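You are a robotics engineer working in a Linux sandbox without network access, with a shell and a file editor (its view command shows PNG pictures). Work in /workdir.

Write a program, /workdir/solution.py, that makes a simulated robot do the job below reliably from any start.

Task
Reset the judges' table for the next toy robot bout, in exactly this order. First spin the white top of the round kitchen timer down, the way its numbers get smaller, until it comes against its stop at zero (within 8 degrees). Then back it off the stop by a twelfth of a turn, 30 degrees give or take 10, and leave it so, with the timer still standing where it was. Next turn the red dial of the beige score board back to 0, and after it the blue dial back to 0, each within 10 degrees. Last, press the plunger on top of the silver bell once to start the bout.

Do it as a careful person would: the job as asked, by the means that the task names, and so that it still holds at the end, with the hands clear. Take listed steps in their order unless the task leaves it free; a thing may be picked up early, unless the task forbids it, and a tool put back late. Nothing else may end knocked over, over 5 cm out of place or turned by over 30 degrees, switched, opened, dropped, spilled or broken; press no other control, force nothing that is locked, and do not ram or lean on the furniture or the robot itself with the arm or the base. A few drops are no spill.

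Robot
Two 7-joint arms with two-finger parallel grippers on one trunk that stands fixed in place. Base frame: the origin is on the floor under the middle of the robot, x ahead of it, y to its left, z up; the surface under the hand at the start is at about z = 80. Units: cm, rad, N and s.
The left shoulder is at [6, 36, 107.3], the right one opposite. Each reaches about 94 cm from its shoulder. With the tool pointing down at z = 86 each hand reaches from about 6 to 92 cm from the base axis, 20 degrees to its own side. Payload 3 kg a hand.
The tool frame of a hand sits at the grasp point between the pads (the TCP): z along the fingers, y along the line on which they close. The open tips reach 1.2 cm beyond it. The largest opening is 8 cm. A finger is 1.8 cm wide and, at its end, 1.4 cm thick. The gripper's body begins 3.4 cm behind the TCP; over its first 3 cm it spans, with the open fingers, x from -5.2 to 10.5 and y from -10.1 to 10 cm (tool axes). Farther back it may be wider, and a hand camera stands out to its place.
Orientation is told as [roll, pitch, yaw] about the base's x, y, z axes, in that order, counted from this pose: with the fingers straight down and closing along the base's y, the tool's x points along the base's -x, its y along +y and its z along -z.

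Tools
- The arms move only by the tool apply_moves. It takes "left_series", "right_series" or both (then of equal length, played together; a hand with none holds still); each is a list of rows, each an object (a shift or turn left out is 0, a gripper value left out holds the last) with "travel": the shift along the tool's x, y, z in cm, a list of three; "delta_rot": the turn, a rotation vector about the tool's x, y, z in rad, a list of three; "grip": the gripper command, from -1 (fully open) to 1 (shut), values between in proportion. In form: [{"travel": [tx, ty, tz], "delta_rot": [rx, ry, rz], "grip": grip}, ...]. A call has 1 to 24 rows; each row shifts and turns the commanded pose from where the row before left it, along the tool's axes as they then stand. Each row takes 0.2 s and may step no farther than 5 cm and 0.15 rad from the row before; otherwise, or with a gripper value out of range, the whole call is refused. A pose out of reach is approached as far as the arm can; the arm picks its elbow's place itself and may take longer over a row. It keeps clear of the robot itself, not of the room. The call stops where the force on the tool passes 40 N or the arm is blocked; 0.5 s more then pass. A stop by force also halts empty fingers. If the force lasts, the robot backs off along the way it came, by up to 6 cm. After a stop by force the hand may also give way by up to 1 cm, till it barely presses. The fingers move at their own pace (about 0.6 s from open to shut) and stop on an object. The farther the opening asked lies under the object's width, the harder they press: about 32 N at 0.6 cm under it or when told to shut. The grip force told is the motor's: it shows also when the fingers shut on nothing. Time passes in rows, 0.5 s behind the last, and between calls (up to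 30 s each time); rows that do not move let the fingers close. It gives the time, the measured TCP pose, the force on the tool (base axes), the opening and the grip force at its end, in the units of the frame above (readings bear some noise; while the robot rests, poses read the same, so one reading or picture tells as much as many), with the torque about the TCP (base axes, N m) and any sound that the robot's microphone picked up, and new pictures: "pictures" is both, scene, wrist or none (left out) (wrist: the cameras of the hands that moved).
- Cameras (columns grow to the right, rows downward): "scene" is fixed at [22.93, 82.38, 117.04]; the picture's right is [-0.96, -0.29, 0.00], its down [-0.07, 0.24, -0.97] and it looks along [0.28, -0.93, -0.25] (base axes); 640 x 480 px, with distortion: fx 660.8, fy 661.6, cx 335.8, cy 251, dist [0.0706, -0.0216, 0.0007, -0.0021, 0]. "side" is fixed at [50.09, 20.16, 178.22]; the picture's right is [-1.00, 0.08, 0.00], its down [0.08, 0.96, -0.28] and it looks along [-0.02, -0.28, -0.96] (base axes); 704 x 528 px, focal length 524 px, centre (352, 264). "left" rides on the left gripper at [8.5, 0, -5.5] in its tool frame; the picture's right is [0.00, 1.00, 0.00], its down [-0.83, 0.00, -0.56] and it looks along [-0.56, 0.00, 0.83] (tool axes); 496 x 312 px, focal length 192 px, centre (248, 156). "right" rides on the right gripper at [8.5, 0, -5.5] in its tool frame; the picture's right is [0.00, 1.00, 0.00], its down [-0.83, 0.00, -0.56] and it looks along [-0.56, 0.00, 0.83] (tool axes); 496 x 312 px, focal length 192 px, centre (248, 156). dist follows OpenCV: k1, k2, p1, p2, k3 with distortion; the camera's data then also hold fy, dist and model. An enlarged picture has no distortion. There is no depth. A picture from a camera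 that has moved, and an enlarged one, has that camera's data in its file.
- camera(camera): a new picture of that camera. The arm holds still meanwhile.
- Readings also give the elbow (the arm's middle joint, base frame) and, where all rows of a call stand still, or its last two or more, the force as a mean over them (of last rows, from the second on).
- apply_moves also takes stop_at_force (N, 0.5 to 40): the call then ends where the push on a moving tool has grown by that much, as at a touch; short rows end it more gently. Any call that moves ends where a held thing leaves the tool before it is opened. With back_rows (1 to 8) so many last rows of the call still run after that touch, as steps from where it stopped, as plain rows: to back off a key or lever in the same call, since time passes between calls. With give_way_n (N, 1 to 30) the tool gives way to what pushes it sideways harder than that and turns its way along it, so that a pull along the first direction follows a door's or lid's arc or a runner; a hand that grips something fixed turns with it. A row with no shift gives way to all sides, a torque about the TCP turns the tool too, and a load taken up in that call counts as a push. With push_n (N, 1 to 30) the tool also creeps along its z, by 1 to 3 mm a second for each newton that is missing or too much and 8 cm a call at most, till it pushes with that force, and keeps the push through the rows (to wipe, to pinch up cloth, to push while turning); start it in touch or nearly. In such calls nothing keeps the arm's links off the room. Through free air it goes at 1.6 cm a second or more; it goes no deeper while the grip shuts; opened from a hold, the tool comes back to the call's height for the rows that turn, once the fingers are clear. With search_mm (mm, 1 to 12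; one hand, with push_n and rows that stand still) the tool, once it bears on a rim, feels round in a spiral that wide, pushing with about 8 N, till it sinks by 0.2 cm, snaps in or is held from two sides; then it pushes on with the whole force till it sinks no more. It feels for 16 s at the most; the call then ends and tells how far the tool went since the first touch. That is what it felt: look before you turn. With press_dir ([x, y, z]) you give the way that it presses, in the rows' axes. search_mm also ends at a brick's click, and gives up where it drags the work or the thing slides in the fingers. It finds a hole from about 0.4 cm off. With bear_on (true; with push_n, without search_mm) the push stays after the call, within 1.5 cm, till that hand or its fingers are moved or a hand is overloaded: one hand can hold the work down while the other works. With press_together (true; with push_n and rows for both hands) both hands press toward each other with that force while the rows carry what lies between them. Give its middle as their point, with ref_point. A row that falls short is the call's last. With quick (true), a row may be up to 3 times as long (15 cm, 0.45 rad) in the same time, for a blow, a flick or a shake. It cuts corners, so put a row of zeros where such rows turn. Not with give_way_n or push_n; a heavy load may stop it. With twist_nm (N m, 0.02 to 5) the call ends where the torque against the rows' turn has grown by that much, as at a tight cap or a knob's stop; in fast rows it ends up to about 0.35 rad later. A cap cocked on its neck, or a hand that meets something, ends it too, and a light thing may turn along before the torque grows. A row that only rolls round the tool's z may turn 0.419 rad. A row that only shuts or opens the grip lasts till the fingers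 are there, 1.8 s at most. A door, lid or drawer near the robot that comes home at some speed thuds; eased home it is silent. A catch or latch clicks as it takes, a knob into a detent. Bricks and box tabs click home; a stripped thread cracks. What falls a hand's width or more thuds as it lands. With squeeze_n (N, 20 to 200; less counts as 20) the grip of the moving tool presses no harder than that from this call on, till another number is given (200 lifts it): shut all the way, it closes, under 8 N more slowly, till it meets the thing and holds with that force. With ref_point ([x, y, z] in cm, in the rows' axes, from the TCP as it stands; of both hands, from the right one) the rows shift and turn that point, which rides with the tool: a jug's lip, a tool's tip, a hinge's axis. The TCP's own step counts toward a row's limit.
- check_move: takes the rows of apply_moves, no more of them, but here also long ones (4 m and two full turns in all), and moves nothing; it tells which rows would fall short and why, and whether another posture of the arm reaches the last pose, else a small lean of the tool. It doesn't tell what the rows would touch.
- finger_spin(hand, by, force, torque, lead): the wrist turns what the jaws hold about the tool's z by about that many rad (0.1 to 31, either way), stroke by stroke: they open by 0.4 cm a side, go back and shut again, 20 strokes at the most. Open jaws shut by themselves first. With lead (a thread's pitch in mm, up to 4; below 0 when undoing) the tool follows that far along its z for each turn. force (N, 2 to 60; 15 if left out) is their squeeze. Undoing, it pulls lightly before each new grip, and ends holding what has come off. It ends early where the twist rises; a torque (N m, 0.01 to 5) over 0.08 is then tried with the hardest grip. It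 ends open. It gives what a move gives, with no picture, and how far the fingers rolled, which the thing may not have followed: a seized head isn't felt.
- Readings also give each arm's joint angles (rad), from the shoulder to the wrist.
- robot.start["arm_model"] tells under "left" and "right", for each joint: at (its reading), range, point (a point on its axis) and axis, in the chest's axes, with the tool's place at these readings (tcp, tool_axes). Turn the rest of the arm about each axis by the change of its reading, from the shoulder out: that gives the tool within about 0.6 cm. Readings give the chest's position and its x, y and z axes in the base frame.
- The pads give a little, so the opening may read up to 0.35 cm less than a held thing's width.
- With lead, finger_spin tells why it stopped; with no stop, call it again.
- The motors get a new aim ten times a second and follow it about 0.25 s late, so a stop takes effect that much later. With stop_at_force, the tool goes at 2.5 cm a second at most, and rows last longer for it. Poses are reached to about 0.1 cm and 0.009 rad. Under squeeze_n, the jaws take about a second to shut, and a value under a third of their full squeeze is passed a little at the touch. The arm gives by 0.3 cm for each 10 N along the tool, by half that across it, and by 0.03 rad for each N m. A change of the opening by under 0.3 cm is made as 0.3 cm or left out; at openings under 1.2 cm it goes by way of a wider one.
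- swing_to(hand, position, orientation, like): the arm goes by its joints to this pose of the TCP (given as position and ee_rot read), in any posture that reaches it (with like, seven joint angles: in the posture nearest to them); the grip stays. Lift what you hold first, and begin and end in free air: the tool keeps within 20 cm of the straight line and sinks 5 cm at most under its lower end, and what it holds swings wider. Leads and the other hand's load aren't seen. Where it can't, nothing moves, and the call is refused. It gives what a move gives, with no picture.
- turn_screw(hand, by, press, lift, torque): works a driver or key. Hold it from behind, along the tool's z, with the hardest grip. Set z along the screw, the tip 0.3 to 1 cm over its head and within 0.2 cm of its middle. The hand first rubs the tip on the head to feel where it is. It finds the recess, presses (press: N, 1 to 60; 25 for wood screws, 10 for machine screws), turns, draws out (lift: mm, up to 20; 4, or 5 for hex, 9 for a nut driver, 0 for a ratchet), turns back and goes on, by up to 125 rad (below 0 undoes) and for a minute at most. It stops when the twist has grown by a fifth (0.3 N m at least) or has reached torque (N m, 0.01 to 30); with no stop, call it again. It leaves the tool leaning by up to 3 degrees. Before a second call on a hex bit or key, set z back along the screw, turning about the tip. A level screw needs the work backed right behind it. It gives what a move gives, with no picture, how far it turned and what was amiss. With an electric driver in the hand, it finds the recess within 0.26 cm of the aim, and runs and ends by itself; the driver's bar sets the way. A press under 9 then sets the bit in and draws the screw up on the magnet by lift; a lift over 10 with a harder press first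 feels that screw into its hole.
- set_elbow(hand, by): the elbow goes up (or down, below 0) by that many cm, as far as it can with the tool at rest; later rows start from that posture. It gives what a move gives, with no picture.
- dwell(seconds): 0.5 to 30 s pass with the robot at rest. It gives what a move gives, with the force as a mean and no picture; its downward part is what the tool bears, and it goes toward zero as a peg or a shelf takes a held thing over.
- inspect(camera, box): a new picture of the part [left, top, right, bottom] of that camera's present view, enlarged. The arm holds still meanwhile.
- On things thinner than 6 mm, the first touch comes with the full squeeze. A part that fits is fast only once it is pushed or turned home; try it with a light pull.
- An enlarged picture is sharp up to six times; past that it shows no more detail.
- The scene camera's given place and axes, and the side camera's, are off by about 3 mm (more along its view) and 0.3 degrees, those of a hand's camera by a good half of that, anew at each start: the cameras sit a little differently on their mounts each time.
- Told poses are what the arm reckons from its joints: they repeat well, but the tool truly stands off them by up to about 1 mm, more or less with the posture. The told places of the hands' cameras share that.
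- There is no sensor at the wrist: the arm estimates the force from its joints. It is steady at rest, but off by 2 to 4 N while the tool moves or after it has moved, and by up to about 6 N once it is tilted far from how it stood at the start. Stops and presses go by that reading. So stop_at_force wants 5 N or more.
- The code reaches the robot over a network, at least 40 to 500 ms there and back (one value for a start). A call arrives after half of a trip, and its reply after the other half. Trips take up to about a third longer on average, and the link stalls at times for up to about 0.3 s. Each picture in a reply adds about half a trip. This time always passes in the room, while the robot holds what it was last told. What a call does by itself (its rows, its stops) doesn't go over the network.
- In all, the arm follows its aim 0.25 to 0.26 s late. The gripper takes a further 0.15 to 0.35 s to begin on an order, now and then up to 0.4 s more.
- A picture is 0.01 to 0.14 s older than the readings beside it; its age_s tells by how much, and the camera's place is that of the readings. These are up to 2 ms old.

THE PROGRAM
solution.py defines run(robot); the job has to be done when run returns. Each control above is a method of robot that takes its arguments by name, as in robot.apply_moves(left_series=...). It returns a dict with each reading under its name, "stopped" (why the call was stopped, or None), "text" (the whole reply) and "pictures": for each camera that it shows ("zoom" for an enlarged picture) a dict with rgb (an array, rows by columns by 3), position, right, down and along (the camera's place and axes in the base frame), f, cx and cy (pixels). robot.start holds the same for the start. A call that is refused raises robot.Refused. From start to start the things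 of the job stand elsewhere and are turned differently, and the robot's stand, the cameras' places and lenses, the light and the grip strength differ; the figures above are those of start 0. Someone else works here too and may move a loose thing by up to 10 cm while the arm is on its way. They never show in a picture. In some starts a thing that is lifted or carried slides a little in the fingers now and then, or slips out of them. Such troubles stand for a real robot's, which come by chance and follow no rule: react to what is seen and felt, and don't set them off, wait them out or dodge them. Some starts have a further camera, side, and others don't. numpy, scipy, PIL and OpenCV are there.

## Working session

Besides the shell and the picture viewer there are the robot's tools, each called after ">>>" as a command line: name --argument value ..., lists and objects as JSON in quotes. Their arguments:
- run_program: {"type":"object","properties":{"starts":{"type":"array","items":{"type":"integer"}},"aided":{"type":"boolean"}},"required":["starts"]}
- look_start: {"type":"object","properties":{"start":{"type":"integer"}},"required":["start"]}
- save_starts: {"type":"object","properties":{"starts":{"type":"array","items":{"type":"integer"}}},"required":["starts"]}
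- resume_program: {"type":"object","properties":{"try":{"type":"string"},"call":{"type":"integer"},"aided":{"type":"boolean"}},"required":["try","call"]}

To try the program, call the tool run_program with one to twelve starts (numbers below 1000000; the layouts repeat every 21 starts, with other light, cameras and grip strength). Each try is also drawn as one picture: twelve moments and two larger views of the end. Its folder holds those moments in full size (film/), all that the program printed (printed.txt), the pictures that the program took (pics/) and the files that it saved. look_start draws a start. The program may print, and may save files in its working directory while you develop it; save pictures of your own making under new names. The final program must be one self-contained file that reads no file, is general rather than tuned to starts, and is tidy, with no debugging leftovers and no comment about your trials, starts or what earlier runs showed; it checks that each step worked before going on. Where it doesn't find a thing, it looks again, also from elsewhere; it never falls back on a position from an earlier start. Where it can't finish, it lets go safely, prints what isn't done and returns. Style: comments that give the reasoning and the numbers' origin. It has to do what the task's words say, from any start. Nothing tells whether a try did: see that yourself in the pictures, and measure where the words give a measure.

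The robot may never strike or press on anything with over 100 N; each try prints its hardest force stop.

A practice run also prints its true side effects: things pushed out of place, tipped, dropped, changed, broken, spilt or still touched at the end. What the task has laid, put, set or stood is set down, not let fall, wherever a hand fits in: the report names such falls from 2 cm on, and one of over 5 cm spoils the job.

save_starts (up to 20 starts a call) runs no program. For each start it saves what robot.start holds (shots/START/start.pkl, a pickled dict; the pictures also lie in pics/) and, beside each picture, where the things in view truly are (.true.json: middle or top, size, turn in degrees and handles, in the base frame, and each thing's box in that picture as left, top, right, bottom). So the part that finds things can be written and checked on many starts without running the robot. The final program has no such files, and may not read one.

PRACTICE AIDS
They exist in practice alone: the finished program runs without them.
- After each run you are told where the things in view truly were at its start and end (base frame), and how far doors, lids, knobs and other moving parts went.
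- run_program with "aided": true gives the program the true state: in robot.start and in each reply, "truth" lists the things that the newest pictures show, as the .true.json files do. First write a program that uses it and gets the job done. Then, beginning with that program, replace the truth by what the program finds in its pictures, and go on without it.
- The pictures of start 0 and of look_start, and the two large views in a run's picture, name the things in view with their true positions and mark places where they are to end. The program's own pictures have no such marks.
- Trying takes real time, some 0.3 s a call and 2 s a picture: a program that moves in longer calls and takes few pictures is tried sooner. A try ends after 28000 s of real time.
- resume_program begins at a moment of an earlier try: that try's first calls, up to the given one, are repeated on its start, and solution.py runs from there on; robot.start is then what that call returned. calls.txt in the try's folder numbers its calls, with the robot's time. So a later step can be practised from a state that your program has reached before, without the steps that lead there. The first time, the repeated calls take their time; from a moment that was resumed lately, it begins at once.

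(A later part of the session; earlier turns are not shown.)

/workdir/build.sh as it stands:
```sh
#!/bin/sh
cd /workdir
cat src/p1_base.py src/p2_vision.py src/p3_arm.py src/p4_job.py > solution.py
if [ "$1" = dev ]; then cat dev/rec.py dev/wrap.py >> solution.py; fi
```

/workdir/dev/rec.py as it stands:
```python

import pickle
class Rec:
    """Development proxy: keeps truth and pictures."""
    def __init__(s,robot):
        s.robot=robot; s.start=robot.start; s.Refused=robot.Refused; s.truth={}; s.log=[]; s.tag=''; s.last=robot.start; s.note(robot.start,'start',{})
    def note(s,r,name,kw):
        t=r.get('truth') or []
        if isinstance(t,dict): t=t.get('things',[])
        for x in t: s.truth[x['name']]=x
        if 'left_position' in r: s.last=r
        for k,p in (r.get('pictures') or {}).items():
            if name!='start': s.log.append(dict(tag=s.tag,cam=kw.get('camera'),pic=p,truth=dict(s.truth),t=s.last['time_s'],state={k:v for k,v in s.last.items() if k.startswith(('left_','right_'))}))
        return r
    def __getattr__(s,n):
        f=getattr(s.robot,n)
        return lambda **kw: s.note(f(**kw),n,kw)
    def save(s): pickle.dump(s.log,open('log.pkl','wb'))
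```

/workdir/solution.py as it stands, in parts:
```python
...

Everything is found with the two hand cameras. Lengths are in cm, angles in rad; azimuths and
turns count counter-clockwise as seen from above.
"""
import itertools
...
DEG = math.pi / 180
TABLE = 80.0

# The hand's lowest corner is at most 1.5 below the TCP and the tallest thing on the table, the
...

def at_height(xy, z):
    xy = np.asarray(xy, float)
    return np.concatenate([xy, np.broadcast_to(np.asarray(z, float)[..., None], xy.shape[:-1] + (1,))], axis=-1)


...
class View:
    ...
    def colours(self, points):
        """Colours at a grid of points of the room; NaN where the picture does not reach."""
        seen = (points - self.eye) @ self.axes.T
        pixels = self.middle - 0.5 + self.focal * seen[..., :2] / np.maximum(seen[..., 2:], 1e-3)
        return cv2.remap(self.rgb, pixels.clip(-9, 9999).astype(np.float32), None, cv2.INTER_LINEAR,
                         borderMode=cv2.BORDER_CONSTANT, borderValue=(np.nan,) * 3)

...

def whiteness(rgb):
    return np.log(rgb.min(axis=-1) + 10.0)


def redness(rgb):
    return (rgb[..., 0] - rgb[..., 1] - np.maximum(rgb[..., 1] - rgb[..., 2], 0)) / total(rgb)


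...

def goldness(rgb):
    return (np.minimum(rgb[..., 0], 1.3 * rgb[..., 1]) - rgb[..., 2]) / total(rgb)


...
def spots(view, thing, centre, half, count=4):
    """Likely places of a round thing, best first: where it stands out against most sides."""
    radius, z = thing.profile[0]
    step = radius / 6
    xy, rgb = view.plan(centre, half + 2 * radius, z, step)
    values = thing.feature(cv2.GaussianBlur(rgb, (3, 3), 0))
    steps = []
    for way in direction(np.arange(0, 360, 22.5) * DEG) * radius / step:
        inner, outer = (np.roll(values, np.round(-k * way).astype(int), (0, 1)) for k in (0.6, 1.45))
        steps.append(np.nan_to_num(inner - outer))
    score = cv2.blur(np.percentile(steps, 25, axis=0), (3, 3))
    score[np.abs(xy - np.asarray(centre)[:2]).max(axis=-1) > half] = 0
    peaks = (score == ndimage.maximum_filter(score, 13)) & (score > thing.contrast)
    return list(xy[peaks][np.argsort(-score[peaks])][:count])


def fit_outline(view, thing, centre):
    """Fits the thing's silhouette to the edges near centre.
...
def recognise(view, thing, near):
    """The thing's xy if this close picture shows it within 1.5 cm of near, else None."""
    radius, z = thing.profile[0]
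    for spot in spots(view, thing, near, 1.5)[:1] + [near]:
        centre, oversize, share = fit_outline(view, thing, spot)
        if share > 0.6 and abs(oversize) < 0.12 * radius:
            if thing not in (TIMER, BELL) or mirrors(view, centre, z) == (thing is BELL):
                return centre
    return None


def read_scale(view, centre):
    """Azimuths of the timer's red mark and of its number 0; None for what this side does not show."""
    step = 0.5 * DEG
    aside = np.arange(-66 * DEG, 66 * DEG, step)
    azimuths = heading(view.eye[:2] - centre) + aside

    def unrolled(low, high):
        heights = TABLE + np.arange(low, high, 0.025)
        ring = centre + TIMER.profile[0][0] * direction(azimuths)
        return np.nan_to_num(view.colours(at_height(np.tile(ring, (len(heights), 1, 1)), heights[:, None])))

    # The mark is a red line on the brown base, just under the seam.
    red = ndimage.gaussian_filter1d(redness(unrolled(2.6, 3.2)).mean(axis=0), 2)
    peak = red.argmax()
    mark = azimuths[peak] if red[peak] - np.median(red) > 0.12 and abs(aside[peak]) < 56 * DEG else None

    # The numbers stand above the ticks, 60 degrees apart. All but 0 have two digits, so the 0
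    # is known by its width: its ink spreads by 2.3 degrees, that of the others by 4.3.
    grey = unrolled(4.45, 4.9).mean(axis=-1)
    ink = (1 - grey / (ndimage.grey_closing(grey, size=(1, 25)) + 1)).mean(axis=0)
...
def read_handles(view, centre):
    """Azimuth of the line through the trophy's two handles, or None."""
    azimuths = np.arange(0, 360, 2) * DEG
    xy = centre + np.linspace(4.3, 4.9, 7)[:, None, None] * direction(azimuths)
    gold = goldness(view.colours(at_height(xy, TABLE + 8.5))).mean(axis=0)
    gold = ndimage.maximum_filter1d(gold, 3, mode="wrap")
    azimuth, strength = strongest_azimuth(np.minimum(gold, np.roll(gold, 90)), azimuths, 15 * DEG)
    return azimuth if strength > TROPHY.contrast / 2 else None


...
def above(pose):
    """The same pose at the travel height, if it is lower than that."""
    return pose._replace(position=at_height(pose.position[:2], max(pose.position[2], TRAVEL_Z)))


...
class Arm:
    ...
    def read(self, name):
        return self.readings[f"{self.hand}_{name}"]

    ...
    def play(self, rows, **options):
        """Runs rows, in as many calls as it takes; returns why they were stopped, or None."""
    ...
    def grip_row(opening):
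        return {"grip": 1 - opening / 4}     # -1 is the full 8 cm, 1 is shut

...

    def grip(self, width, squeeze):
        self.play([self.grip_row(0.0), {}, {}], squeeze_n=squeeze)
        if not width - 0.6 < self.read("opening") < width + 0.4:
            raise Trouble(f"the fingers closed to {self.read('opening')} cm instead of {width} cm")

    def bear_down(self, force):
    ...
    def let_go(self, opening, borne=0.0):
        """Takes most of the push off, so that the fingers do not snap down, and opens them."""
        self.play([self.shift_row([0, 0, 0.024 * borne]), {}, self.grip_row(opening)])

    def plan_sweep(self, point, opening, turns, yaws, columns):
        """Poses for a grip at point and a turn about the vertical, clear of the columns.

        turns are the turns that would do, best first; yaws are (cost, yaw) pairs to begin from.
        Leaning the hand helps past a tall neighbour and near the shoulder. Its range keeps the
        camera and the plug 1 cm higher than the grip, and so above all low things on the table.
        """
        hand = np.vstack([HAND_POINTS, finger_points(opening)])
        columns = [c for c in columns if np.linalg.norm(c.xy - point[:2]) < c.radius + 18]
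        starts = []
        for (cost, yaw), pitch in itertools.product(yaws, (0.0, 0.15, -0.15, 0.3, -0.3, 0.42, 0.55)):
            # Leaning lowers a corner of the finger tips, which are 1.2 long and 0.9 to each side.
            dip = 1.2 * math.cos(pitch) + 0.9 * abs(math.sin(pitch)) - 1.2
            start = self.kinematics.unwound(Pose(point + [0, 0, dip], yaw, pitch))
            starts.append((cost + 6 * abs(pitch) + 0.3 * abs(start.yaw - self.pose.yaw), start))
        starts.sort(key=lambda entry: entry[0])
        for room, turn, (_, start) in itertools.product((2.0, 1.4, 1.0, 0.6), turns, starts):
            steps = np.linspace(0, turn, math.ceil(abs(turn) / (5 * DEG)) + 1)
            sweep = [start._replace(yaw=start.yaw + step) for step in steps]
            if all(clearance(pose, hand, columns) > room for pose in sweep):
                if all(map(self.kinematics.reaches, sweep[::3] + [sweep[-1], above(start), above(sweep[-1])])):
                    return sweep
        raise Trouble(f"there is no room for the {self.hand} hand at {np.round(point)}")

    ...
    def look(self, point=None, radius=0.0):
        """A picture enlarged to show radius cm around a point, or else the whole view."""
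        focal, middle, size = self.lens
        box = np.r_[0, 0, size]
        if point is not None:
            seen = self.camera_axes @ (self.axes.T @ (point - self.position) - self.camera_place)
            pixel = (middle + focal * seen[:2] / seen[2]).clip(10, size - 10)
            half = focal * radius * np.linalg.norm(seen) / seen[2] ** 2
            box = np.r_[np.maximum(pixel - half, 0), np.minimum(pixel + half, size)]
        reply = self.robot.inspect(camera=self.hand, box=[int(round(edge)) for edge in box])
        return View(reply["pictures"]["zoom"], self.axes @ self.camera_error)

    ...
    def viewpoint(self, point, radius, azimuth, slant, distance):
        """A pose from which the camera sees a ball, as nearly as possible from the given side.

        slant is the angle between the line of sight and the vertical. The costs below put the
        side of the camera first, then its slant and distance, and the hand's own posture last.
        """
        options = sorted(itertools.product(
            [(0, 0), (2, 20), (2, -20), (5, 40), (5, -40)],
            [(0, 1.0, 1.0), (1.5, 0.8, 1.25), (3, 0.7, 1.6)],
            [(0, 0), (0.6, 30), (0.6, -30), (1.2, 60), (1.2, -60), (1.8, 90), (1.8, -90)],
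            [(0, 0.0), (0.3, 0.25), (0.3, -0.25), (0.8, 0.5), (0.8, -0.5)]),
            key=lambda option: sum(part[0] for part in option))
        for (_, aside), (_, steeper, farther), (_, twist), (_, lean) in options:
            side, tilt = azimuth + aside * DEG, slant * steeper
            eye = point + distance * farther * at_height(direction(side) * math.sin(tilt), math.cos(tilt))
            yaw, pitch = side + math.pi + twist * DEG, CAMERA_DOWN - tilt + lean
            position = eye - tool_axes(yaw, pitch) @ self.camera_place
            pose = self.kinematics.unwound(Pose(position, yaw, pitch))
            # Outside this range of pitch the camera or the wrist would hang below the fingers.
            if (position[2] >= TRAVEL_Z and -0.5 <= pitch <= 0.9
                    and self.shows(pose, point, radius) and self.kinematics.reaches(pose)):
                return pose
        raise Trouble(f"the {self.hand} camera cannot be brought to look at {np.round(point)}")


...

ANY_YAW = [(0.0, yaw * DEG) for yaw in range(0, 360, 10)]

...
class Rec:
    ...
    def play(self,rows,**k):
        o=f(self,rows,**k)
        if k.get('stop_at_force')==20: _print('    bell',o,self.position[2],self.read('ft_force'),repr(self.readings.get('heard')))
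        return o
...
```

>>> run_program --starts '[0,1,2,3,4]' --aided true

```text
start 0: the program ran to its end; ended at 183 s after 118 calls; force stops 0; side effects: none; picture: runs/017_start0/film.png
truly, at the start (base frame, cm): dial middle [44.4, 27.6, 84.8], turned to 119.3 degrees (shut 0.0, open 355.0); red score dial middle [62.2, -8.3, 81.7], turned to 80.0 degrees (shut 0.0, open 200.0); blue score dial middle [62.6, -17.3, 81.7], turned to 40.0 degrees (shut 0.0, open 200.0); bell plunger middle [43.0, -6.5, 86.1], slid to -0.0 (shut 0.0, open 0.6); blue armour brick middle [58.2, 36.9, 84.2], turned 13.0 degrees; bout bell middle [43.0, -6.5, 82.6], turned -87.0 degrees; trophy cup middle [58.4, 22.0, 85.3], turned -97.0 degrees; grey scoop of the white robot middle [63.8, 38.2, 82.4], turned to -0.0 degrees (shut 0.0, open 70.0); white flipper toy robot middle [62.1, 37.8, 81.9], turned 13.0 degrees; white flipper toy robot rear wheels middle [58.5, 37.0, 81.1], turned to -0.0 degrees (shut 0.0, open 360.0); kitchen timer middle [44.4, 27.6, 81.7], turned -138.0 degrees; sponge middle [75.9, 41.4, 81.6]; index card middle [76.8, -11.6, 80.0], turned -84.0 degrees; rubber stamp middle [89.8, 8.1, 83.8], turned -79.0 degrees
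truly, at the end (base frame, cm): dial middle [44.7, 27.6, 84.8], turned to 30.2 degrees (shut 0.0, open 355.0); red score dial middle [61.9, -8.2, 81.7], turned to 0.6 degrees (shut 0.0, open 200.0); blue score dial middle [62.4, -17.3, 81.7], turned to 0.0 degrees (shut 0.0, open 200.0); bell plunger middle [43.0, -6.5, 86.1], slid to -0.0 (shut 0.0, open 0.6); blue armour brick middle [58.2, 36.9, 84.2], turned 13.0 degrees; white flipper toy robot rear wheels middle [58.5, 37.0, 81.1], turned to -0.0 degrees (shut 0.0, open 360.0); white flipper toy robot middle [62.1, 37.8, 81.9], turned 13.0 degrees; grey scoop of the white robot middle [63.8, 38.2, 82.4], turned to -0.0 degrees (shut 0.0, open 70.0); kitchen timer middle [44.7, 27.6, 81.7], turned -131.0 degrees; trophy cup middle [58.4, 22.0, 85.3], turned -97.0 degrees; sponge middle [75.9, 41.4, 81.6]; green flipper toy robot rear wheels middle [59.2, 74.4, 81.1], turned to -0.0 degrees (shut 0.0, open 360.0); green flipper toy robot middle [62.4, 76.2, 81.9], turned 28.0 degrees; green flipper toy robot front wheels middle [63.0, 76.5, 81.1], turned to -0.0 degrees (shut 0.0, open 360.0)
truly, parts that move: dial turns from 0 (shut) to 355 (open) degrees: 119.3 at the start, -0 to 119.3 on the way, 30.2 at the end; red score dial turns from 0 (shut) to 200 (open) degrees: 80 at the start, 0.6 to 80 on the way, 0.6 at the end; blue score dial turns from 0 (shut) to 200 (open) degrees: 40 at the start, 0 to 40 on the way, 0 at the end; bell plunger slides from 0 (shut) to 6 (open) mm: -0 at the start, -0 to 6 on the way, -0 at the end; grey scoop of the white robot turns from 0 (shut) to 70 (open) degrees: -0 at the start, -0 to -0 on the way, -0 at the end; white flipper toy robot rear wheels turns from 0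 (shut) to 360 (open) degrees: -0 at the start, -0 to -0 on the way, -0 at the end; green flipper toy robot rear wheels turns from 0 (shut) to 360 (open) degrees: -0 at the start, -0 to -0 on the way, -0 at the end; green flipper toy robot front wheels turns from 0 (shut) to 360 (open) degrees: -0 at the start, -0 to -0 on the way, -0 at the end
FAULT CASE timer8 (62.0, -17.0)
The timer shows 116.2 degrees. [t=41.1 dial=115.2 yaw=-138.0]
   >>> inject a
Looking again: the timer is not where it was seen. [t=45.8 dial=114.7 yaw=-138.0]
The timer shows 113.9 degrees. [t=60.9 dial=113.2 yaw=-138.0]
    bear_down 26 z85.34 grip 25.4 open 6.1
    spin 121 pitch -0.01 None F20.1 z85.17 None
The timer shows 0.6 degrees. [t=85.6 dial=0.0 yaw=-131.0]
   >>> inject a2
Looking again: the timer is not where it was seen. [t=90.1 dial=0.0 yaw=-131.0]
The timer shows 0.2 degrees. [t=104.6 dial=0.0 yaw=-131.0]
    bear_down 26 z85.32 grip 25.2 open 6.12
    spin -37 pitch 0.00 None F25.2 z85.29 None
The timer shows 35.9 degrees. [t=124.5 dial=36.1 yaw=-131.0]
The red dial is 79.5 degrees from 0. [t=132.0 dial=35.3 yaw=-131.0]
    spin 79 pitch -0.01 None F1.0 z82.67 click, click
The red dial is 0.4 degrees from 0. [t=149.7 dial=33.6 yaw=-131.0]
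The blue dial is 40.0 degrees from 0. [t=153.8 dial=33.2 yaw=-131.0]
    spin 40 pitch 0.00 None F1.1 z82.75 click
The blue dial is -0.2 degrees from 0. [t=170.8 dial=31.5 yaw=-131.0]
    bell None 87.06 [-1.6, -2.3, 9.1] 'click'
The bell is rung. [t=180.1 dial=30.5 yaw=-131.0]
The table is reset; by now the timer is at about 30 degrees. [t=183.1 dial=30.2 yaw=-131.0]

start 1: the program ran to its end; ended at 226 s after 119 calls; force stops 0; side effects: none; picture: runs/017_start1/film.png
truly, at the start (base frame, cm): dial middle [49.5, 8.9, 84.8], turned to 119.3 degrees (shut 0.0, open 355.0); red score dial middle [65.5, -8.2, 81.7], turned to 80.0 degrees (shut 0.0, open 200.0); blue score dial middle [65.9, -17.1, 81.7], turned to 40.0 degrees (shut 0.0, open 200.0); bell plunger middle [46.4, -6.4, 86.1], slid to -0.0 (shut 0.0, open 0.6); kitchen timer middle [49.5, 8.9, 81.7], turned 19.0 degrees; trophy cup middle [74.9, 5.2, 85.3], turned -97.0 degrees; blue armour brick middle [61.6, 37.0, 84.2], turned 13.0 degrees; bout bell middle [46.4, -6.4, 82.6], turned -87.0 degrees; white flipper toy robot rear wheels middle [61.9, 37.1, 81.1], turned to -0.0 degrees (shut 0.0, open 360.0); white flipper toy robot middle [65.5, 38.0, 81.9], turned 13.0 degrees; grey scoop of the white robot middle [67.2, 38.4, 82.4], turned to -0.0 degrees (shut 0.0, open 70.0); white flipper toy robot front wheels middle [66.2, 38.1, 81.1], turned to -0.0 degrees (shut 0.0, open 360.0)
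truly, at the end (base frame, cm): dial middle [49.5, 8.8, 84.8], turned to 26.7 degrees (shut 0.0, open 355.0); red score dial middle [65.3, -8.0, 81.7], turned to 0.2 degrees (shut 0.0, open 200.0); blue score dial middle [65.8, -17.1, 81.7], turned to 0.0 degrees (shut 0.0, open 200.0); bell plunger middle [46.4, -6.4, 86.1], slid to -0.0 (shut 0.0, open 0.6); blue armour brick middle [61.6, 37.0, 84.2], turned 13.0 degrees; white flipper toy robot rear wheels middle [61.9, 37.1, 81.1], turned to -0.0 degrees (shut 0.0, open 360.0); white flipper toy robot middle [65.5, 38.0, 81.9], turned 13.0 degrees; grey scoop of the white robot middle [67.2, 38.4, 82.4], turned to -0.0 degrees (shut 0.0, open 70.0); white flipper toy robot front wheels middle [66.2, 38.1, 81.1], turned to -0.0 degrees (shut 0.0, open 360.0); sponge middle [79.3, 41.5, 81.6]
truly, parts that move: dial turns from 0 (shut) to 355 (open) degrees: 119.3 at the start, -0 to 119.3 on the way, 26.7 at the end; red score dial turns from 0 (shut) to 200 (open) degrees: 80 at the start, 0.1 to 80 on the way, 0.2 at the end; blue score dial turns from 0 (shut) to 200 (open) degrees: 40 at the start, 0 to 40 on the way, 0 at the end; bell plunger slides from 0 (shut) to 6 (open) mm: -0 at the start, -0 to 6 on the way, -0 at the end; white flipper toy robot rear wheels turns from 0 (shut) to 360 (open) degrees: -0 at the start, -0 to -0 on the way, -0 at the end; grey scoop of the white robot turns from 0 (shut) to 70 (open) degrees: -0 at the start, -0 to -0 on the way, -0 at the end; white flipper toy robot front wheels turns from 0 (shut) to 360 (open) degrees: -0 at the start, -0 to -0 on the way, -0 at the end
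FAULT CASE timer_after_hover (58.0, -30.0)
The timer shows 113.9 degrees. [t=49.0 dial=114.4 yaw=19.0]
   >>> inject e
Looking again: the left hand was held up on its way down (stopped in row 2 (left hand): the force on the tool changed by as much as was asked; the commanded pose now lies on the row's line, as far along as the tool got). [t=61.7 dial=112.8 yaw=19.0]
The timer shows 110.8 degrees. [t=80.3 dial=110.9 yaw=19.0]
    bear_down 23 z85.23 grip 22.7 open 6.12
    spin 118 pitch -0.01 None F12.9 z85.05 None
The timer shows 0.7 degrees. [t=112.4 dial=0.0 yaw=28.0]
    bear_down 22 z85.27 grip 22.7 open 6.12
    spin -37 pitch -0.00 None F22.4 z85.25 None
The timer shows 34.9 degrees. [t=145.4 dial=34.7 yaw=28.0]
The red dial is 79.6 degrees from 0. [t=166.7 dial=32.6 yaw=28.0]
    spin 80 pitch 0.00 None F0.7 z82.7 click, click
The red dial is 0.0 degrees from 0. [t=184.6 dial=30.8 yaw=28.0]
The blue dial is 40.1 degrees from 0. [t=194.9 dial=29.8 yaw=28.0]
    spin 40 pitch -0.01 None F0.0 z82.7 click
The blue dial is -0.3 degrees from 0. [t=212.6 dial=28.0 yaw=28.0]
    bell None 87.09 [-1.5, -1.2, 4.9] 'click'
The bell is rung. [t=222.3 dial=27.1 yaw=28.0]
The table is reset; by now the timer is at about 27 degrees. [t=225.5 dial=26.7 yaw=28.0]

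start 2: the program ran to its end; ended at 181 s after 99 calls; force stops 0; side effects: none; picture: runs/017_start2/film.png
truly, at the start (base frame, cm): dial middle [37.0, 15.1, 84.8], turned to 119.3 degrees (shut 0.0, open 355.0); red score dial middle [63.1, -9.4, 81.7], turned to 80.0 degrees (shut 0.0, open 200.0); blue score dial middle [63.4, -18.4, 81.7], turned to 40.0 degrees (shut 0.0, open 200.0); bell plunger middle [44.0, -7.4, 86.1], slid to -0.0 (shut 0.0, open 0.6); kitchen timer middle [37.0, 15.1, 81.7], turned 119.0 degrees; trophy cup middle [63.5, 3.4, 85.3], turned -98.0 degrees; blue armour brick middle [59.7, 35.8, 84.2], turned 12.0 degrees; bout bell middle [44.0, -7.4, 82.6], turned -88.0 degrees; white flipper toy robot rear wheels middle [60.1, 35.9, 81.1], turned to -0.0 degrees (shut 0.0, open 360.0); white flipper toy robot middle [63.7, 36.7, 81.9], turned 12.0 degrees; grey scoop of the white robot middle [65.4, 37.0, 82.4], turned to -0.0 degrees (shut 0.0, open 70.0); white flipper toy robot front wheels middle [64.4, 36.8, 81.1], turned to -0.0 degrees (shut 0.0, open 360.0); sponge middle [77.5, 40.1, 81.6]
truly, at the end (base frame, cm): dial middle [37.2, 15.1, 84.8], turned to 26.1 degrees (shut 0.0, open 355.0); red score dial middle [62.8, -9.3, 81.7], turned to 1.0 degrees (shut 0.0, open 200.0); blue score dial middle [63.2, -18.4, 81.7], turned to 0.0 degrees (shut 0.0, open 200.0); bell plunger middle [43.9, -7.4, 86.1], slid to -0.0 (shut 0.0, open 0.6); blue armour brick middle [59.7, 35.8, 84.2], turned 12.0 degrees; white flipper toy robot rear wheels middle [60.1, 35.9, 81.1], turned to -0.0 degrees (shut 0.0, open 360.0); white flipper toy robot middle [63.7, 36.7, 81.9], turned 12.0 degrees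; grey scoop of the white robot middle [65.4, 37.0, 82.4], turned to -0.0 degrees (shut 0.0, open 70.0); white flipper toy robot front wheels middle [64.4, 36.8, 81.1], turned to -0.0 degrees (shut 0.0, open 360.0); blue armour brick middle [60.9, 73.1, 84.2], turned 27.0 degrees; sponge middle [77.5, 40.1, 81.6]; green flipper toy robot rear wheels middle [61.2, 73.3, 81.1], turned to -0.0 degrees (shut 0.0, open 360.0); green flipper toy robot middle [64.5, 75.0, 81.9], turned 27.0 degrees; kitchen timer middle [37.2, 15.1, 81.7], turned 126.0 degrees
truly, parts that move: dial turns from 0 (shut) to 355 (open) degrees: 119.3 at the start, -0 to 119.3 on the way, 26.1 at the end; red score dial turns from 0 (shut) to 200 (open) degrees: 80 at the start, 1 to 80 on the way, 1 at the end; blue score dial turns from 0 (shut) to 200 (open) degrees: 40 at the start, -0 to 40 on the way, 0 at the end; bell plunger slides from 0 (shut) to 6 (open) mm: -0 at the start, -0 to 6 on the way, -0 at the end; white flipper toy robot rear wheels turns from 0 (shut) to 360 (open) degrees: -0 at the start, -0 to -0 on the way, -0 at the end; grey scoop of the white robot turns from 0 (shut) to 70 (open) degrees: -0 at the start, -0 to -0 on the way, -0 at the end; white flipper toy robot front wheels turns from 0 (shut) to 360 (open) degrees: -0 at the start, -0 to -0 on the way, -0 at the end; green flipper toy robot rear wheels turns from 0 (shut) to 360 (open) degrees: -0 at the start, -0 to -0 on the way, -0 at the end
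FAULT CASE bell9+cup (51.0, -22.0)
The timer shows 116.4 degrees. [t=37.3 dial=115.5 yaw=119.0]
    bear_down 26 z85.35 grip 23.1 open 6.09
    spin 123 pitch 0.00 None F21.1 z85.18 None
The timer shows 0.6 degrees. [t=64.5 dial=0.0 yaw=126.0]
    bear_down 27 z85.22 grip 22.8 open 6.09
    spin -37 pitch 0.00 None F25.4 z85.21 None
The timer shows 36.0 degrees. [t=82.9 dial=35.9 yaw=126.0]
   >>> inject d
Looking again: the trophy is not where it was seen. [t=94.8 dial=34.7 yaw=126.0]
The red dial is 79.1 degrees from 0. [t=115.0 dial=32.7 yaw=126.0]
    spin 79 pitch 0.00 None F3.2 z82.77 click, click
The red dial is 0.9 degrees from 0. [t=133.8 dial=30.8 yaw=126.0]
The blue dial is 40.4 degrees from 0. [t=142.1 dial=30.0 yaw=126.0]
    spin 40 pitch -0.00 None F-0.1 z82.81 click
The blue dial is 0.0 degrees from 0. [t=159.6 dial=28.3 yaw=126.0]
   >>> inject c
Looking again: the bell is not where it was seen. [t=162.1 dial=28.0 yaw=126.0]
    bell None 87.07 [-0.1, -2.0, 9.9] 'click'
The bell is rung. [t=178.1 dial=26.4 yaw=126.0]
The table is reset; by now the timer is at about 26 degrees. [t=181.2 dial=26.1 yaw=126.0]

start 3: the program ran to its end; ended at 164 s after 101 calls; force stops 0; side effects: none; picture: runs/017_start3/film.png
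truly, at the start (base frame, cm): dial middle [39.1, 13.5, 84.8], turned to 119.3 degrees (shut 0.0, open 355.0); red score dial middle [59.7, -16.3, 81.7], turned to 80.0 degrees (shut 0.0, open 200.0); blue score dial middle [58.7, -25.2, 81.7], turned to 40.0 degrees (shut 0.0, open 200.0); bell plunger middle [41.0, -11.5, 86.1], slid to -0.0 (shut 0.0, open 0.6); blue armour brick middle [62.7, 29.0, 84.2], turned 4.0 degrees; grey scoop of the white robot middle [68.5, 29.4, 82.4], turned to -0.0 degrees (shut 0.0, open 70.0); white flipper toy robot middle [66.8, 29.3, 81.9], turned 4.0 degrees; trophy cup middle [59.7, 4.2, 85.3], turned -106.0 degrees; white flipper toy robot rear wheels middle [63.1, 29.0, 81.1], turned to -0.0 degrees (shut 0.0, open 360.0); white flipper toy robot front wheels middle [67.5, 29.4, 81.1], turned to -0.0 degrees (shut 0.0, open 360.0); sponge middle [81.0, 30.7, 81.6]; kitchen timer middle [39.1, 13.5, 81.7], turned -128.0 degrees; index card middle [73.7, -21.8, 80.0], turned -93.0 degrees; bout bell middle [41.0, -11.5, 82.6], turned -96.0 degrees; ink pad middle [87.8, -26.3, 80.8], turned -96.0 degrees; rubber stamp middle [89.5, -4.3, 83.8], turned -88.0 degrees
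truly, at the end (base frame, cm): dial middle [39.3, 13.5, 84.8], turned to 28.0 degrees (shut 0.0, open 355.0); red score dial middle [59.4, -16.1, 81.7], turned to 0.5 degrees (shut 0.0, open 200.0); blue score dial middle [58.5, -25.2, 81.7], turned to -0.0 degrees (shut 0.0, open 200.0); bell plunger middle [41.0, -11.5, 86.1], slid to -0.0 (shut 0.0, open 0.6); blue armour brick middle [62.7, 29.0, 84.2], turned 4.0 degrees; white flipper toy robot rear wheels middle [63.1, 29.0, 81.1], turned to -0.0 degrees (shut 0.0, open 360.0); white flipper toy robot middle [66.8, 29.3, 81.9], turned 4.0 degrees; grey scoop of the white robot middle [68.5, 29.4, 82.4], turned to -0.0 degrees (shut 0.0, open 70.0); white flipper toy robot front wheels middle [67.5, 29.4, 81.1], turned to -0.0 degrees (shut 0.0, open 360.0); green flipper toy robot rear wheels middle [69.6, 65.9, 81.1], turned to -0.0 degrees (shut 0.0, open 360.0); green flipper toy robot middle [73.1, 67.1, 81.9], turned 19.0 degrees; kitchen timer middle [39.3, 13.5, 81.7], turned -123.0 degrees; grey scoop of the green robot middle [74.6, 67.7, 82.4], turned to -0.0 degrees (shut 0.0, open 70.0); green flipper toy robot front wheels middle [73.7, 67.4, 81.1], turned to -0.0 degrees (shut 0.0, open 360.0); bout bell middle [41.0, -11.5, 82.6], turned -96.0 degrees
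truly, parts that move: dial turns from 0 (shut) to 355 (open) degrees: 119.3 at the start, -0 to 119.3 on the way, 28 at the end; red score dial turns from 0 (shut) to 200 (open) degrees: 80 at the start, 0.5 to 80 on the way, 0.5 at the end; blue score dial turns from 0 (shut) to 200 (open) degrees: 40 at the start, -0 to 40 on the way, -0 at the end; bell plunger slides from 0 (shut) to 6 (open) mm: -0 at the start, -0 to 6 on the way, -0 at the end; grey scoop of the white robot turns from 0 (shut) to 70 (open) degrees: -0 at the start, -0 to -0 on the way, -0 at the end; white flipper toy robot rear wheels turns from 0 (shut) to 360 (open) degrees: -0 at the start, -0 to -0 on the way, -0 at the end; white flipper toy robot front wheels turns from 0 (shut) to 360 (open) degrees: -0 at the start, -0 to -0 on the way, -0 at the end; green flipper toy robot rear wheels turns from 0 (shut) to 360 (open) degrees: -0 at the start, -0 to -0 on the way, -0 at the end
FAULT CASE bell_after_hover (63.0, -40.0)
The timer shows 115.1 degrees. [t=41.2 dial=115.1 yaw=-128.0]
    bear_down 25 z85.31 grip 25.1 open 6.12
    spin 122 pitch -0.02 None F20.7 z85.16 None
The timer shows 0.5 degrees. [t=65.8 dial=0.0 yaw=-122.0]
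    bear_down 25 z85.33 grip 24.8 open 6.12
    spin -37 pitch -0.01 None F23.5 z85.29 None
The timer shows 35.6 degrees. [t=84.7 dial=35.9 yaw=-123.0]
The red dial is 79.6 degrees from 0. [t=94.8 dial=34.9 yaw=-123.0]
    spin 80 pitch 0.00 None F-0.6 z82.82 click, click
The red dial is 0.5 degrees from 0. [t=111.7 dial=33.2 yaw=-123.0]
The blue dial is 40.4 degrees from 0. [t=115.9 dial=32.8 yaw=-123.0]
    spin 40 pitch -0.00 None F0.4 z82.68 click
The blue dial is -0.1 degrees from 0. [t=132.7 dial=31.1 yaw=-123.0]
   >>> inject f
    bell None 86.81 [-0.4, 1.3, 0.1] None
    bell None 86.6 [0.4, 1.6, -0.1] None
    bell None 86.29 [-1.0, 2.0, 1.1] None
Looking again: the bell's plunger was neither heard nor felt to go down. [t=149.1 dial=29.5 yaw=-123.0]
    bell None 87.06 [0.1, -0.2, 8.4] 'click'
The bell is rung. [t=161.6 dial=28.3 yaw=-123.0]
The table is reset; by now the timer is at about 28 degrees. [t=164.4 dial=28.0 yaw=-123.0]

start 4: the program ran to its end; ended at 246 s after 128 calls; force stops 0; side effects: none; picture: runs/017_start4/film.png
truly, at the start (base frame, cm): dial middle [45.7, 9.9, 84.8], turned to 119.3 degrees (shut 0.0, open 355.0); red score dial middle [63.2, -6.7, 81.7], turned to 80.0 degrees (shut 0.0, open 200.0); blue score dial middle [63.9, -15.7, 81.7], turned to 40.0 degrees (shut 0.0, open 200.0); bell plunger middle [44.0, -5.4, 86.1], slid to -0.0 (shut 0.0, open 0.6); trophy cup middle [59.2, 17.2, 85.3], turned -95.0 degrees; blue armour brick middle [58.0, 38.3, 84.2], turned 15.0 degrees; kitchen timer middle [45.7, 9.9, 81.7], turned 51.0 degrees; white flipper toy robot rear wheels middle [58.4, 38.4, 81.1], turned to -0.0 degrees (shut 0.0, open 360.0); white flipper toy robot middle [62.0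, 39.4, 81.9], turned 15.0 degrees; grey scoop of the white robot middle [63.6, 39.8, 82.4], turned to -0.0 degrees (shut 0.0, open 70.0); white flipper toy robot front wheels middle [62.7, 39.6, 81.1], turned to -0.0 degrees (shut 0.0, open 360.0); sponge middle [75.6, 43.3, 81.6]; bout bell middle [44.0, -5.4, 82.6], turned -85.0 degrees; index card middle [78.0, -9.7, 80.0], turned -82.0 degrees; rubber stamp middle [90.4, 10.4, 83.8], turned -77.0 degrees; marker pen middle [85.1, 1.5, 80.9], turned -3.0 degrees
truly, at the end (base frame, cm): dial middle [45.9, 9.6, 84.8], turned to 25.6 degrees (shut 0.0, open 355.0); red score dial middle [63.0, -6.6, 81.7], turned to 0.5 degrees (shut 0.0, open 200.0); blue score dial middle [63.7, -15.7, 81.7], turned to -0.0 degrees (shut 0.0, open 200.0); bell plunger middle [44.0, -5.5, 86.1], slid to -0.0 (shut 0.0, open 0.6); blue armour brick middle [58.0, 38.3, 84.2], turned 15.0 degrees; white flipper toy robot rear wheels middle [58.4, 38.4, 81.1], turned to -0.0 degrees (shut 0.0, open 360.0); white flipper toy robot middle [62.0, 39.4, 81.9], turned 15.0 degrees; grey scoop of the white robot middle [63.6, 39.8, 82.4], turned to -0.0 degrees (shut 0.0, open 70.0); white flipper toy robot front wheels middle [62.7, 39.6, 81.1], turned to -0.0 degrees (shut 0.0, open 360.0); sponge middle [75.6, 43.3, 81.6]; trophy cup middle [59.2, 17.2, 85.3], turned -95.0 degrees
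truly, parts that move: dial turns from 0 (shut) to 355 (open) degrees: 119.3 at the start, -0 to 119.3 on the way, 25.6 at the end; red score dial turns from 0 (shut) to 200 (open) degrees: 80 at the start, 0.5 to 80 on the way, 0.5 at the end; blue score dial turns from 0 (shut) to 200 (open) degrees: 40 at the start, -0 to 40 on the way, -0 at the end; bell plunger slides from 0 (shut) to 6 (open) mm: -0 at the start, -0 to 6 on the way, -0 at the end; white flipper toy robot rear wheels turns from 0 (shut) to 360 (open) degrees: -0 at the start, -0 to -0 on the way, -0 at the end; grey scoop of the white robot turns from 0 (shut) to 70 (open) degrees: -0 at the start, -0 to -0 on the way, -0 at the end; white flipper toy robot front wheels turns from 0 (shut) to 360 (open) degrees: -0 at the start, -0 to -0 on the way, -0 at the end
FAULT CASE knob+timer1 (55.0, -29.0)
The timer shows 115.8 degrees. [t=50.1 dial=114.2 yaw=51.0]
   >>> inject b
Looking again: the timer is not where it was seen. [t=59.2 dial=113.3 yaw=51.0]
The timer shows 111.6 degrees. [t=82.8 dial=111.0 yaw=51.0]
    bear_down 25 z85.44 grip 25.0 open 6.12
    spin 118 pitch 0.16 None F19.7 z85.32 None
The timer shows 0.6 degrees. [t=113.1 dial=0.0 yaw=58.0]
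    bear_down 22 z85.31 grip 25.1 open 6.12
    spin -37 pitch -0.01 None F22.5 z85.28 None
The timer shows 36.0 degrees. [t=142.5 dial=35.9 yaw=58.0]
   >>> inject g
Looking again: the red dial is not where it was seen. [t=161.0 dial=34.0 yaw=58.0]
The red dial is 79.4 degrees from 0. [t=189.9 dial=31.1 yaw=58.0]
    spin 79 pitch 0.00 None F3.0 z82.73 click, click
The red dial is 0.4 degrees from 0. [t=208.3 dial=29.3 yaw=58.0]
The blue dial is 40.3 degrees from 0. [t=213.2 dial=28.8 yaw=58.0]
    spin 40 pitch -0.01 None F2.4 z82.68 click
The blue dial is -0.1 degrees from 0. [t=231.5 dial=27.0 yaw=58.0]
    bell None 87.03 [1.4, -1.6, 7.0] 'click'
The bell is rung. [t=242.2 dial=25.9 yaw=58.0]
The table is reset; by now the timer is at about 26 degrees. [t=245.4 dial=25.6 yaw=58.0]
```

```bash
cd /workdir && python3 - <<'E'
def sub(f,a,b):
    s=open(f).read(); assert s.count(a)==1,(f,a,s.count(a)); open(f,'w').write(s.replace(a,b))
B,V,A,J=(f'src/{n}.py' for n in('p1_base','p2_vision','p3_arm','p4_job'))
sub(B,'''Everything is found with the two hand cameras. Lengths are in cm, angles in rad; azimuths and
turns count counter-clockwise as seen from above.
''','''Everything is found with the two hand cameras. Each step looks first, acts on what it has just
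seen, and checks the result before the next one begins. The timer's top and the knobs are gripped
from above and turned with the wrist; the bell is pressed with the shut fingers.

Lengths are in cm, angles in rad; azimuths and turns count counter-clockwise as seen from above.
''')
sub(B,"TABLE = 80.0\n","TABLE = 80.0    # height of the table's top in the base frame\n")
sub(B,'''def at_height(xy, z):
    xy = np.asarray(xy, float)
''','''def at_height(xy, z):
    """Points of the room from their xy and their height, or heights."""
    xy = np.asarray(xy, float)
''')
sub(V,'''def whiteness(rgb):
    return np.log(rgb.min(axis=-1) + 10.0)
''','''def whiteness(rgb):
    """The weakest channel, as a logarithm: a step in it is the same in dim and in bright light."""
    return np.log(rgb.min(axis=-1) + 10.0)
''')
sub(V,'''def redness(rgb):
''','''def redness(rgb):
    """Red over green, less green over blue: brown, beige and gold then count for nothing."""
''')
sub(V,'''def goldness(rgb):
''','''def goldness(rgb):
    """Red and green over blue; gold has about 1.3 times as much red as green."""
''')
sub(V,'''    steps = []
    for way in''','''    # Compare a ring well inside the outline with one well outside it, in 16 directions. The
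    # worst quarter of them is left out: there a neighbour or a glint may spoil the edge.
    steps = []
    for way in''')
sub(V,'''        centre, oversize, share = fit_outline(view, thing, spot)
''','''        centre, oversize, share = fit_outline(view, thing, spot)
        # A finger, a handle or a pointer may hide a third of the outline, but its size must fit.
''')
sub(V,'''    step = 0.5 * DEG
    aside = np.arange(-66 * DEG, 66 * DEG, step)
''','''    # The wall is unrolled in steps of half a degree. Beyond some 55 degrees from the line of
    # sight it is too foreshortened to be trusted.
    aside = np.arange(-66, 66, 0.5) * DEG
''')
sub(V,'''    # The mark is a red line on the brown base, just under the seam.''','''    # The mark is a red line on the brown base, just under the seam at a height of 3.4.''')
sub(V,'''    gold = goldness(view.colours(at_height(xy, TABLE + 8.5))).mean(axis=0)
''','''    # At this radius and height there is nothing but the handles, and they come as an opposite pair.
    gold = goldness(view.colours(at_height(xy, TABLE + 8.5))).mean(axis=0)
''')
sub(A,'''    def grip(self, width, squeeze):
        self.play([self.grip_row(0.0), {}, {}], squeeze_n=squeeze)
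''','''    def grip(self, width, squeeze):
        """Shuts the fingers and checks that they hold something of that width."""
        self.play([self.grip_row(0.0), {}, {}], squeeze_n=squeeze)
        # The pads give, so the opening reads up to 0.35 less than the width.
''')
sub(A,'''        """Takes most of the push off, so that the fingers do not snap down, and opens them."""
''','''        """Takes most of the push off, so that the fingers do not snap down, and opens them."""
        # Four fifths of the 0.03 cm by which the arm gives for each N: it never pulls upward.
''')
sub(A,'''        starts.sort(key=lambda entry: entry[0])
''','''        starts.sort(key=lambda entry: entry[0])
        # Room comes first, then the longest turn, then an upright hand near its present yaw. The
        # least room is still twice the error in a column's place.
''')
sub(A,'''        """A picture enlarged to show radius cm around a point, or else the whole view."""
''','''        """A picture enlarged to show radius cm around a point, or else the whole view.

        Both are taken with inspect, whose pictures have no distortion.
        """
''')
sub(A,'''        options = sorted(itertools.product(
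            [(0, 0), (2, 20), (2, -20), (5, 40), (5, -40)],
            [(0, 1.0, 1.0), (1.5, 0.8, 1.25), (3, 0.7, 1.6)],
            [(0, 0), (0.6, 30), (0.6, -30), (1.2, 60), (1.2, -60), (1.8, 90), (1.8, -90)],
            [(0, 0.0), (0.3, 0.25), (0.3, -0.25), (0.8, 0.5), (0.8, -0.5)]),
            key=lambda option: sum(part[0] for part in option))
''','''        asides = [(0, 0), (2, 20), (2, -20), (5, 40), (5, -40)]
        retreats = [(0, 1.0, 1.0), (1.5, 0.8, 1.25), (3, 0.7, 1.6)]
        twists = [(0, 0), (0.6, 30), (0.6, -30), (1.2, 60), (1.2, -60), (1.8, 90), (1.8, -90)]
        leans = [(0, 0.0), (0.3, 0.25), (0.3, -0.25), (0.8, 0.5), (0.8, -0.5)]
        options = sorted(itertools.product(asides, retreats, twists, leans),
                         key=lambda option: sum(part[0] for part in option))
''')
sub(A,'''        slant is the angle between the line of sight and the vertical. The costs below put the
        side of the camera first, then its slant and distance, and the hand's own posture last.
''','''        slant is the angle between the line of sight and the vertical. Each concession below has
        its cost in front: the side of the camera matters most, then its slant and distance, and
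        the hand's own posture least.
''')
sub(J,'''ANY_YAW = [''','''# For a grip on something round, no yaw of the hand costs more than another.
ANY_YAW = [''')
E
./build.sh; python3 -c "import ast;ast.parse(open('/workdir/solution.py').read())"; awk 'length>120{print FILENAME": "FNR": "length}' solution.py; wc solution.py; grep -n -i -E "truth|pickle|open\(|debug|trial|start [0-9]" solution.py; md5sum solution.py
```

```text
  980  6446 49381 solution.py
fde7eba2d8f74c23f816cef45026074e  solution.py
```

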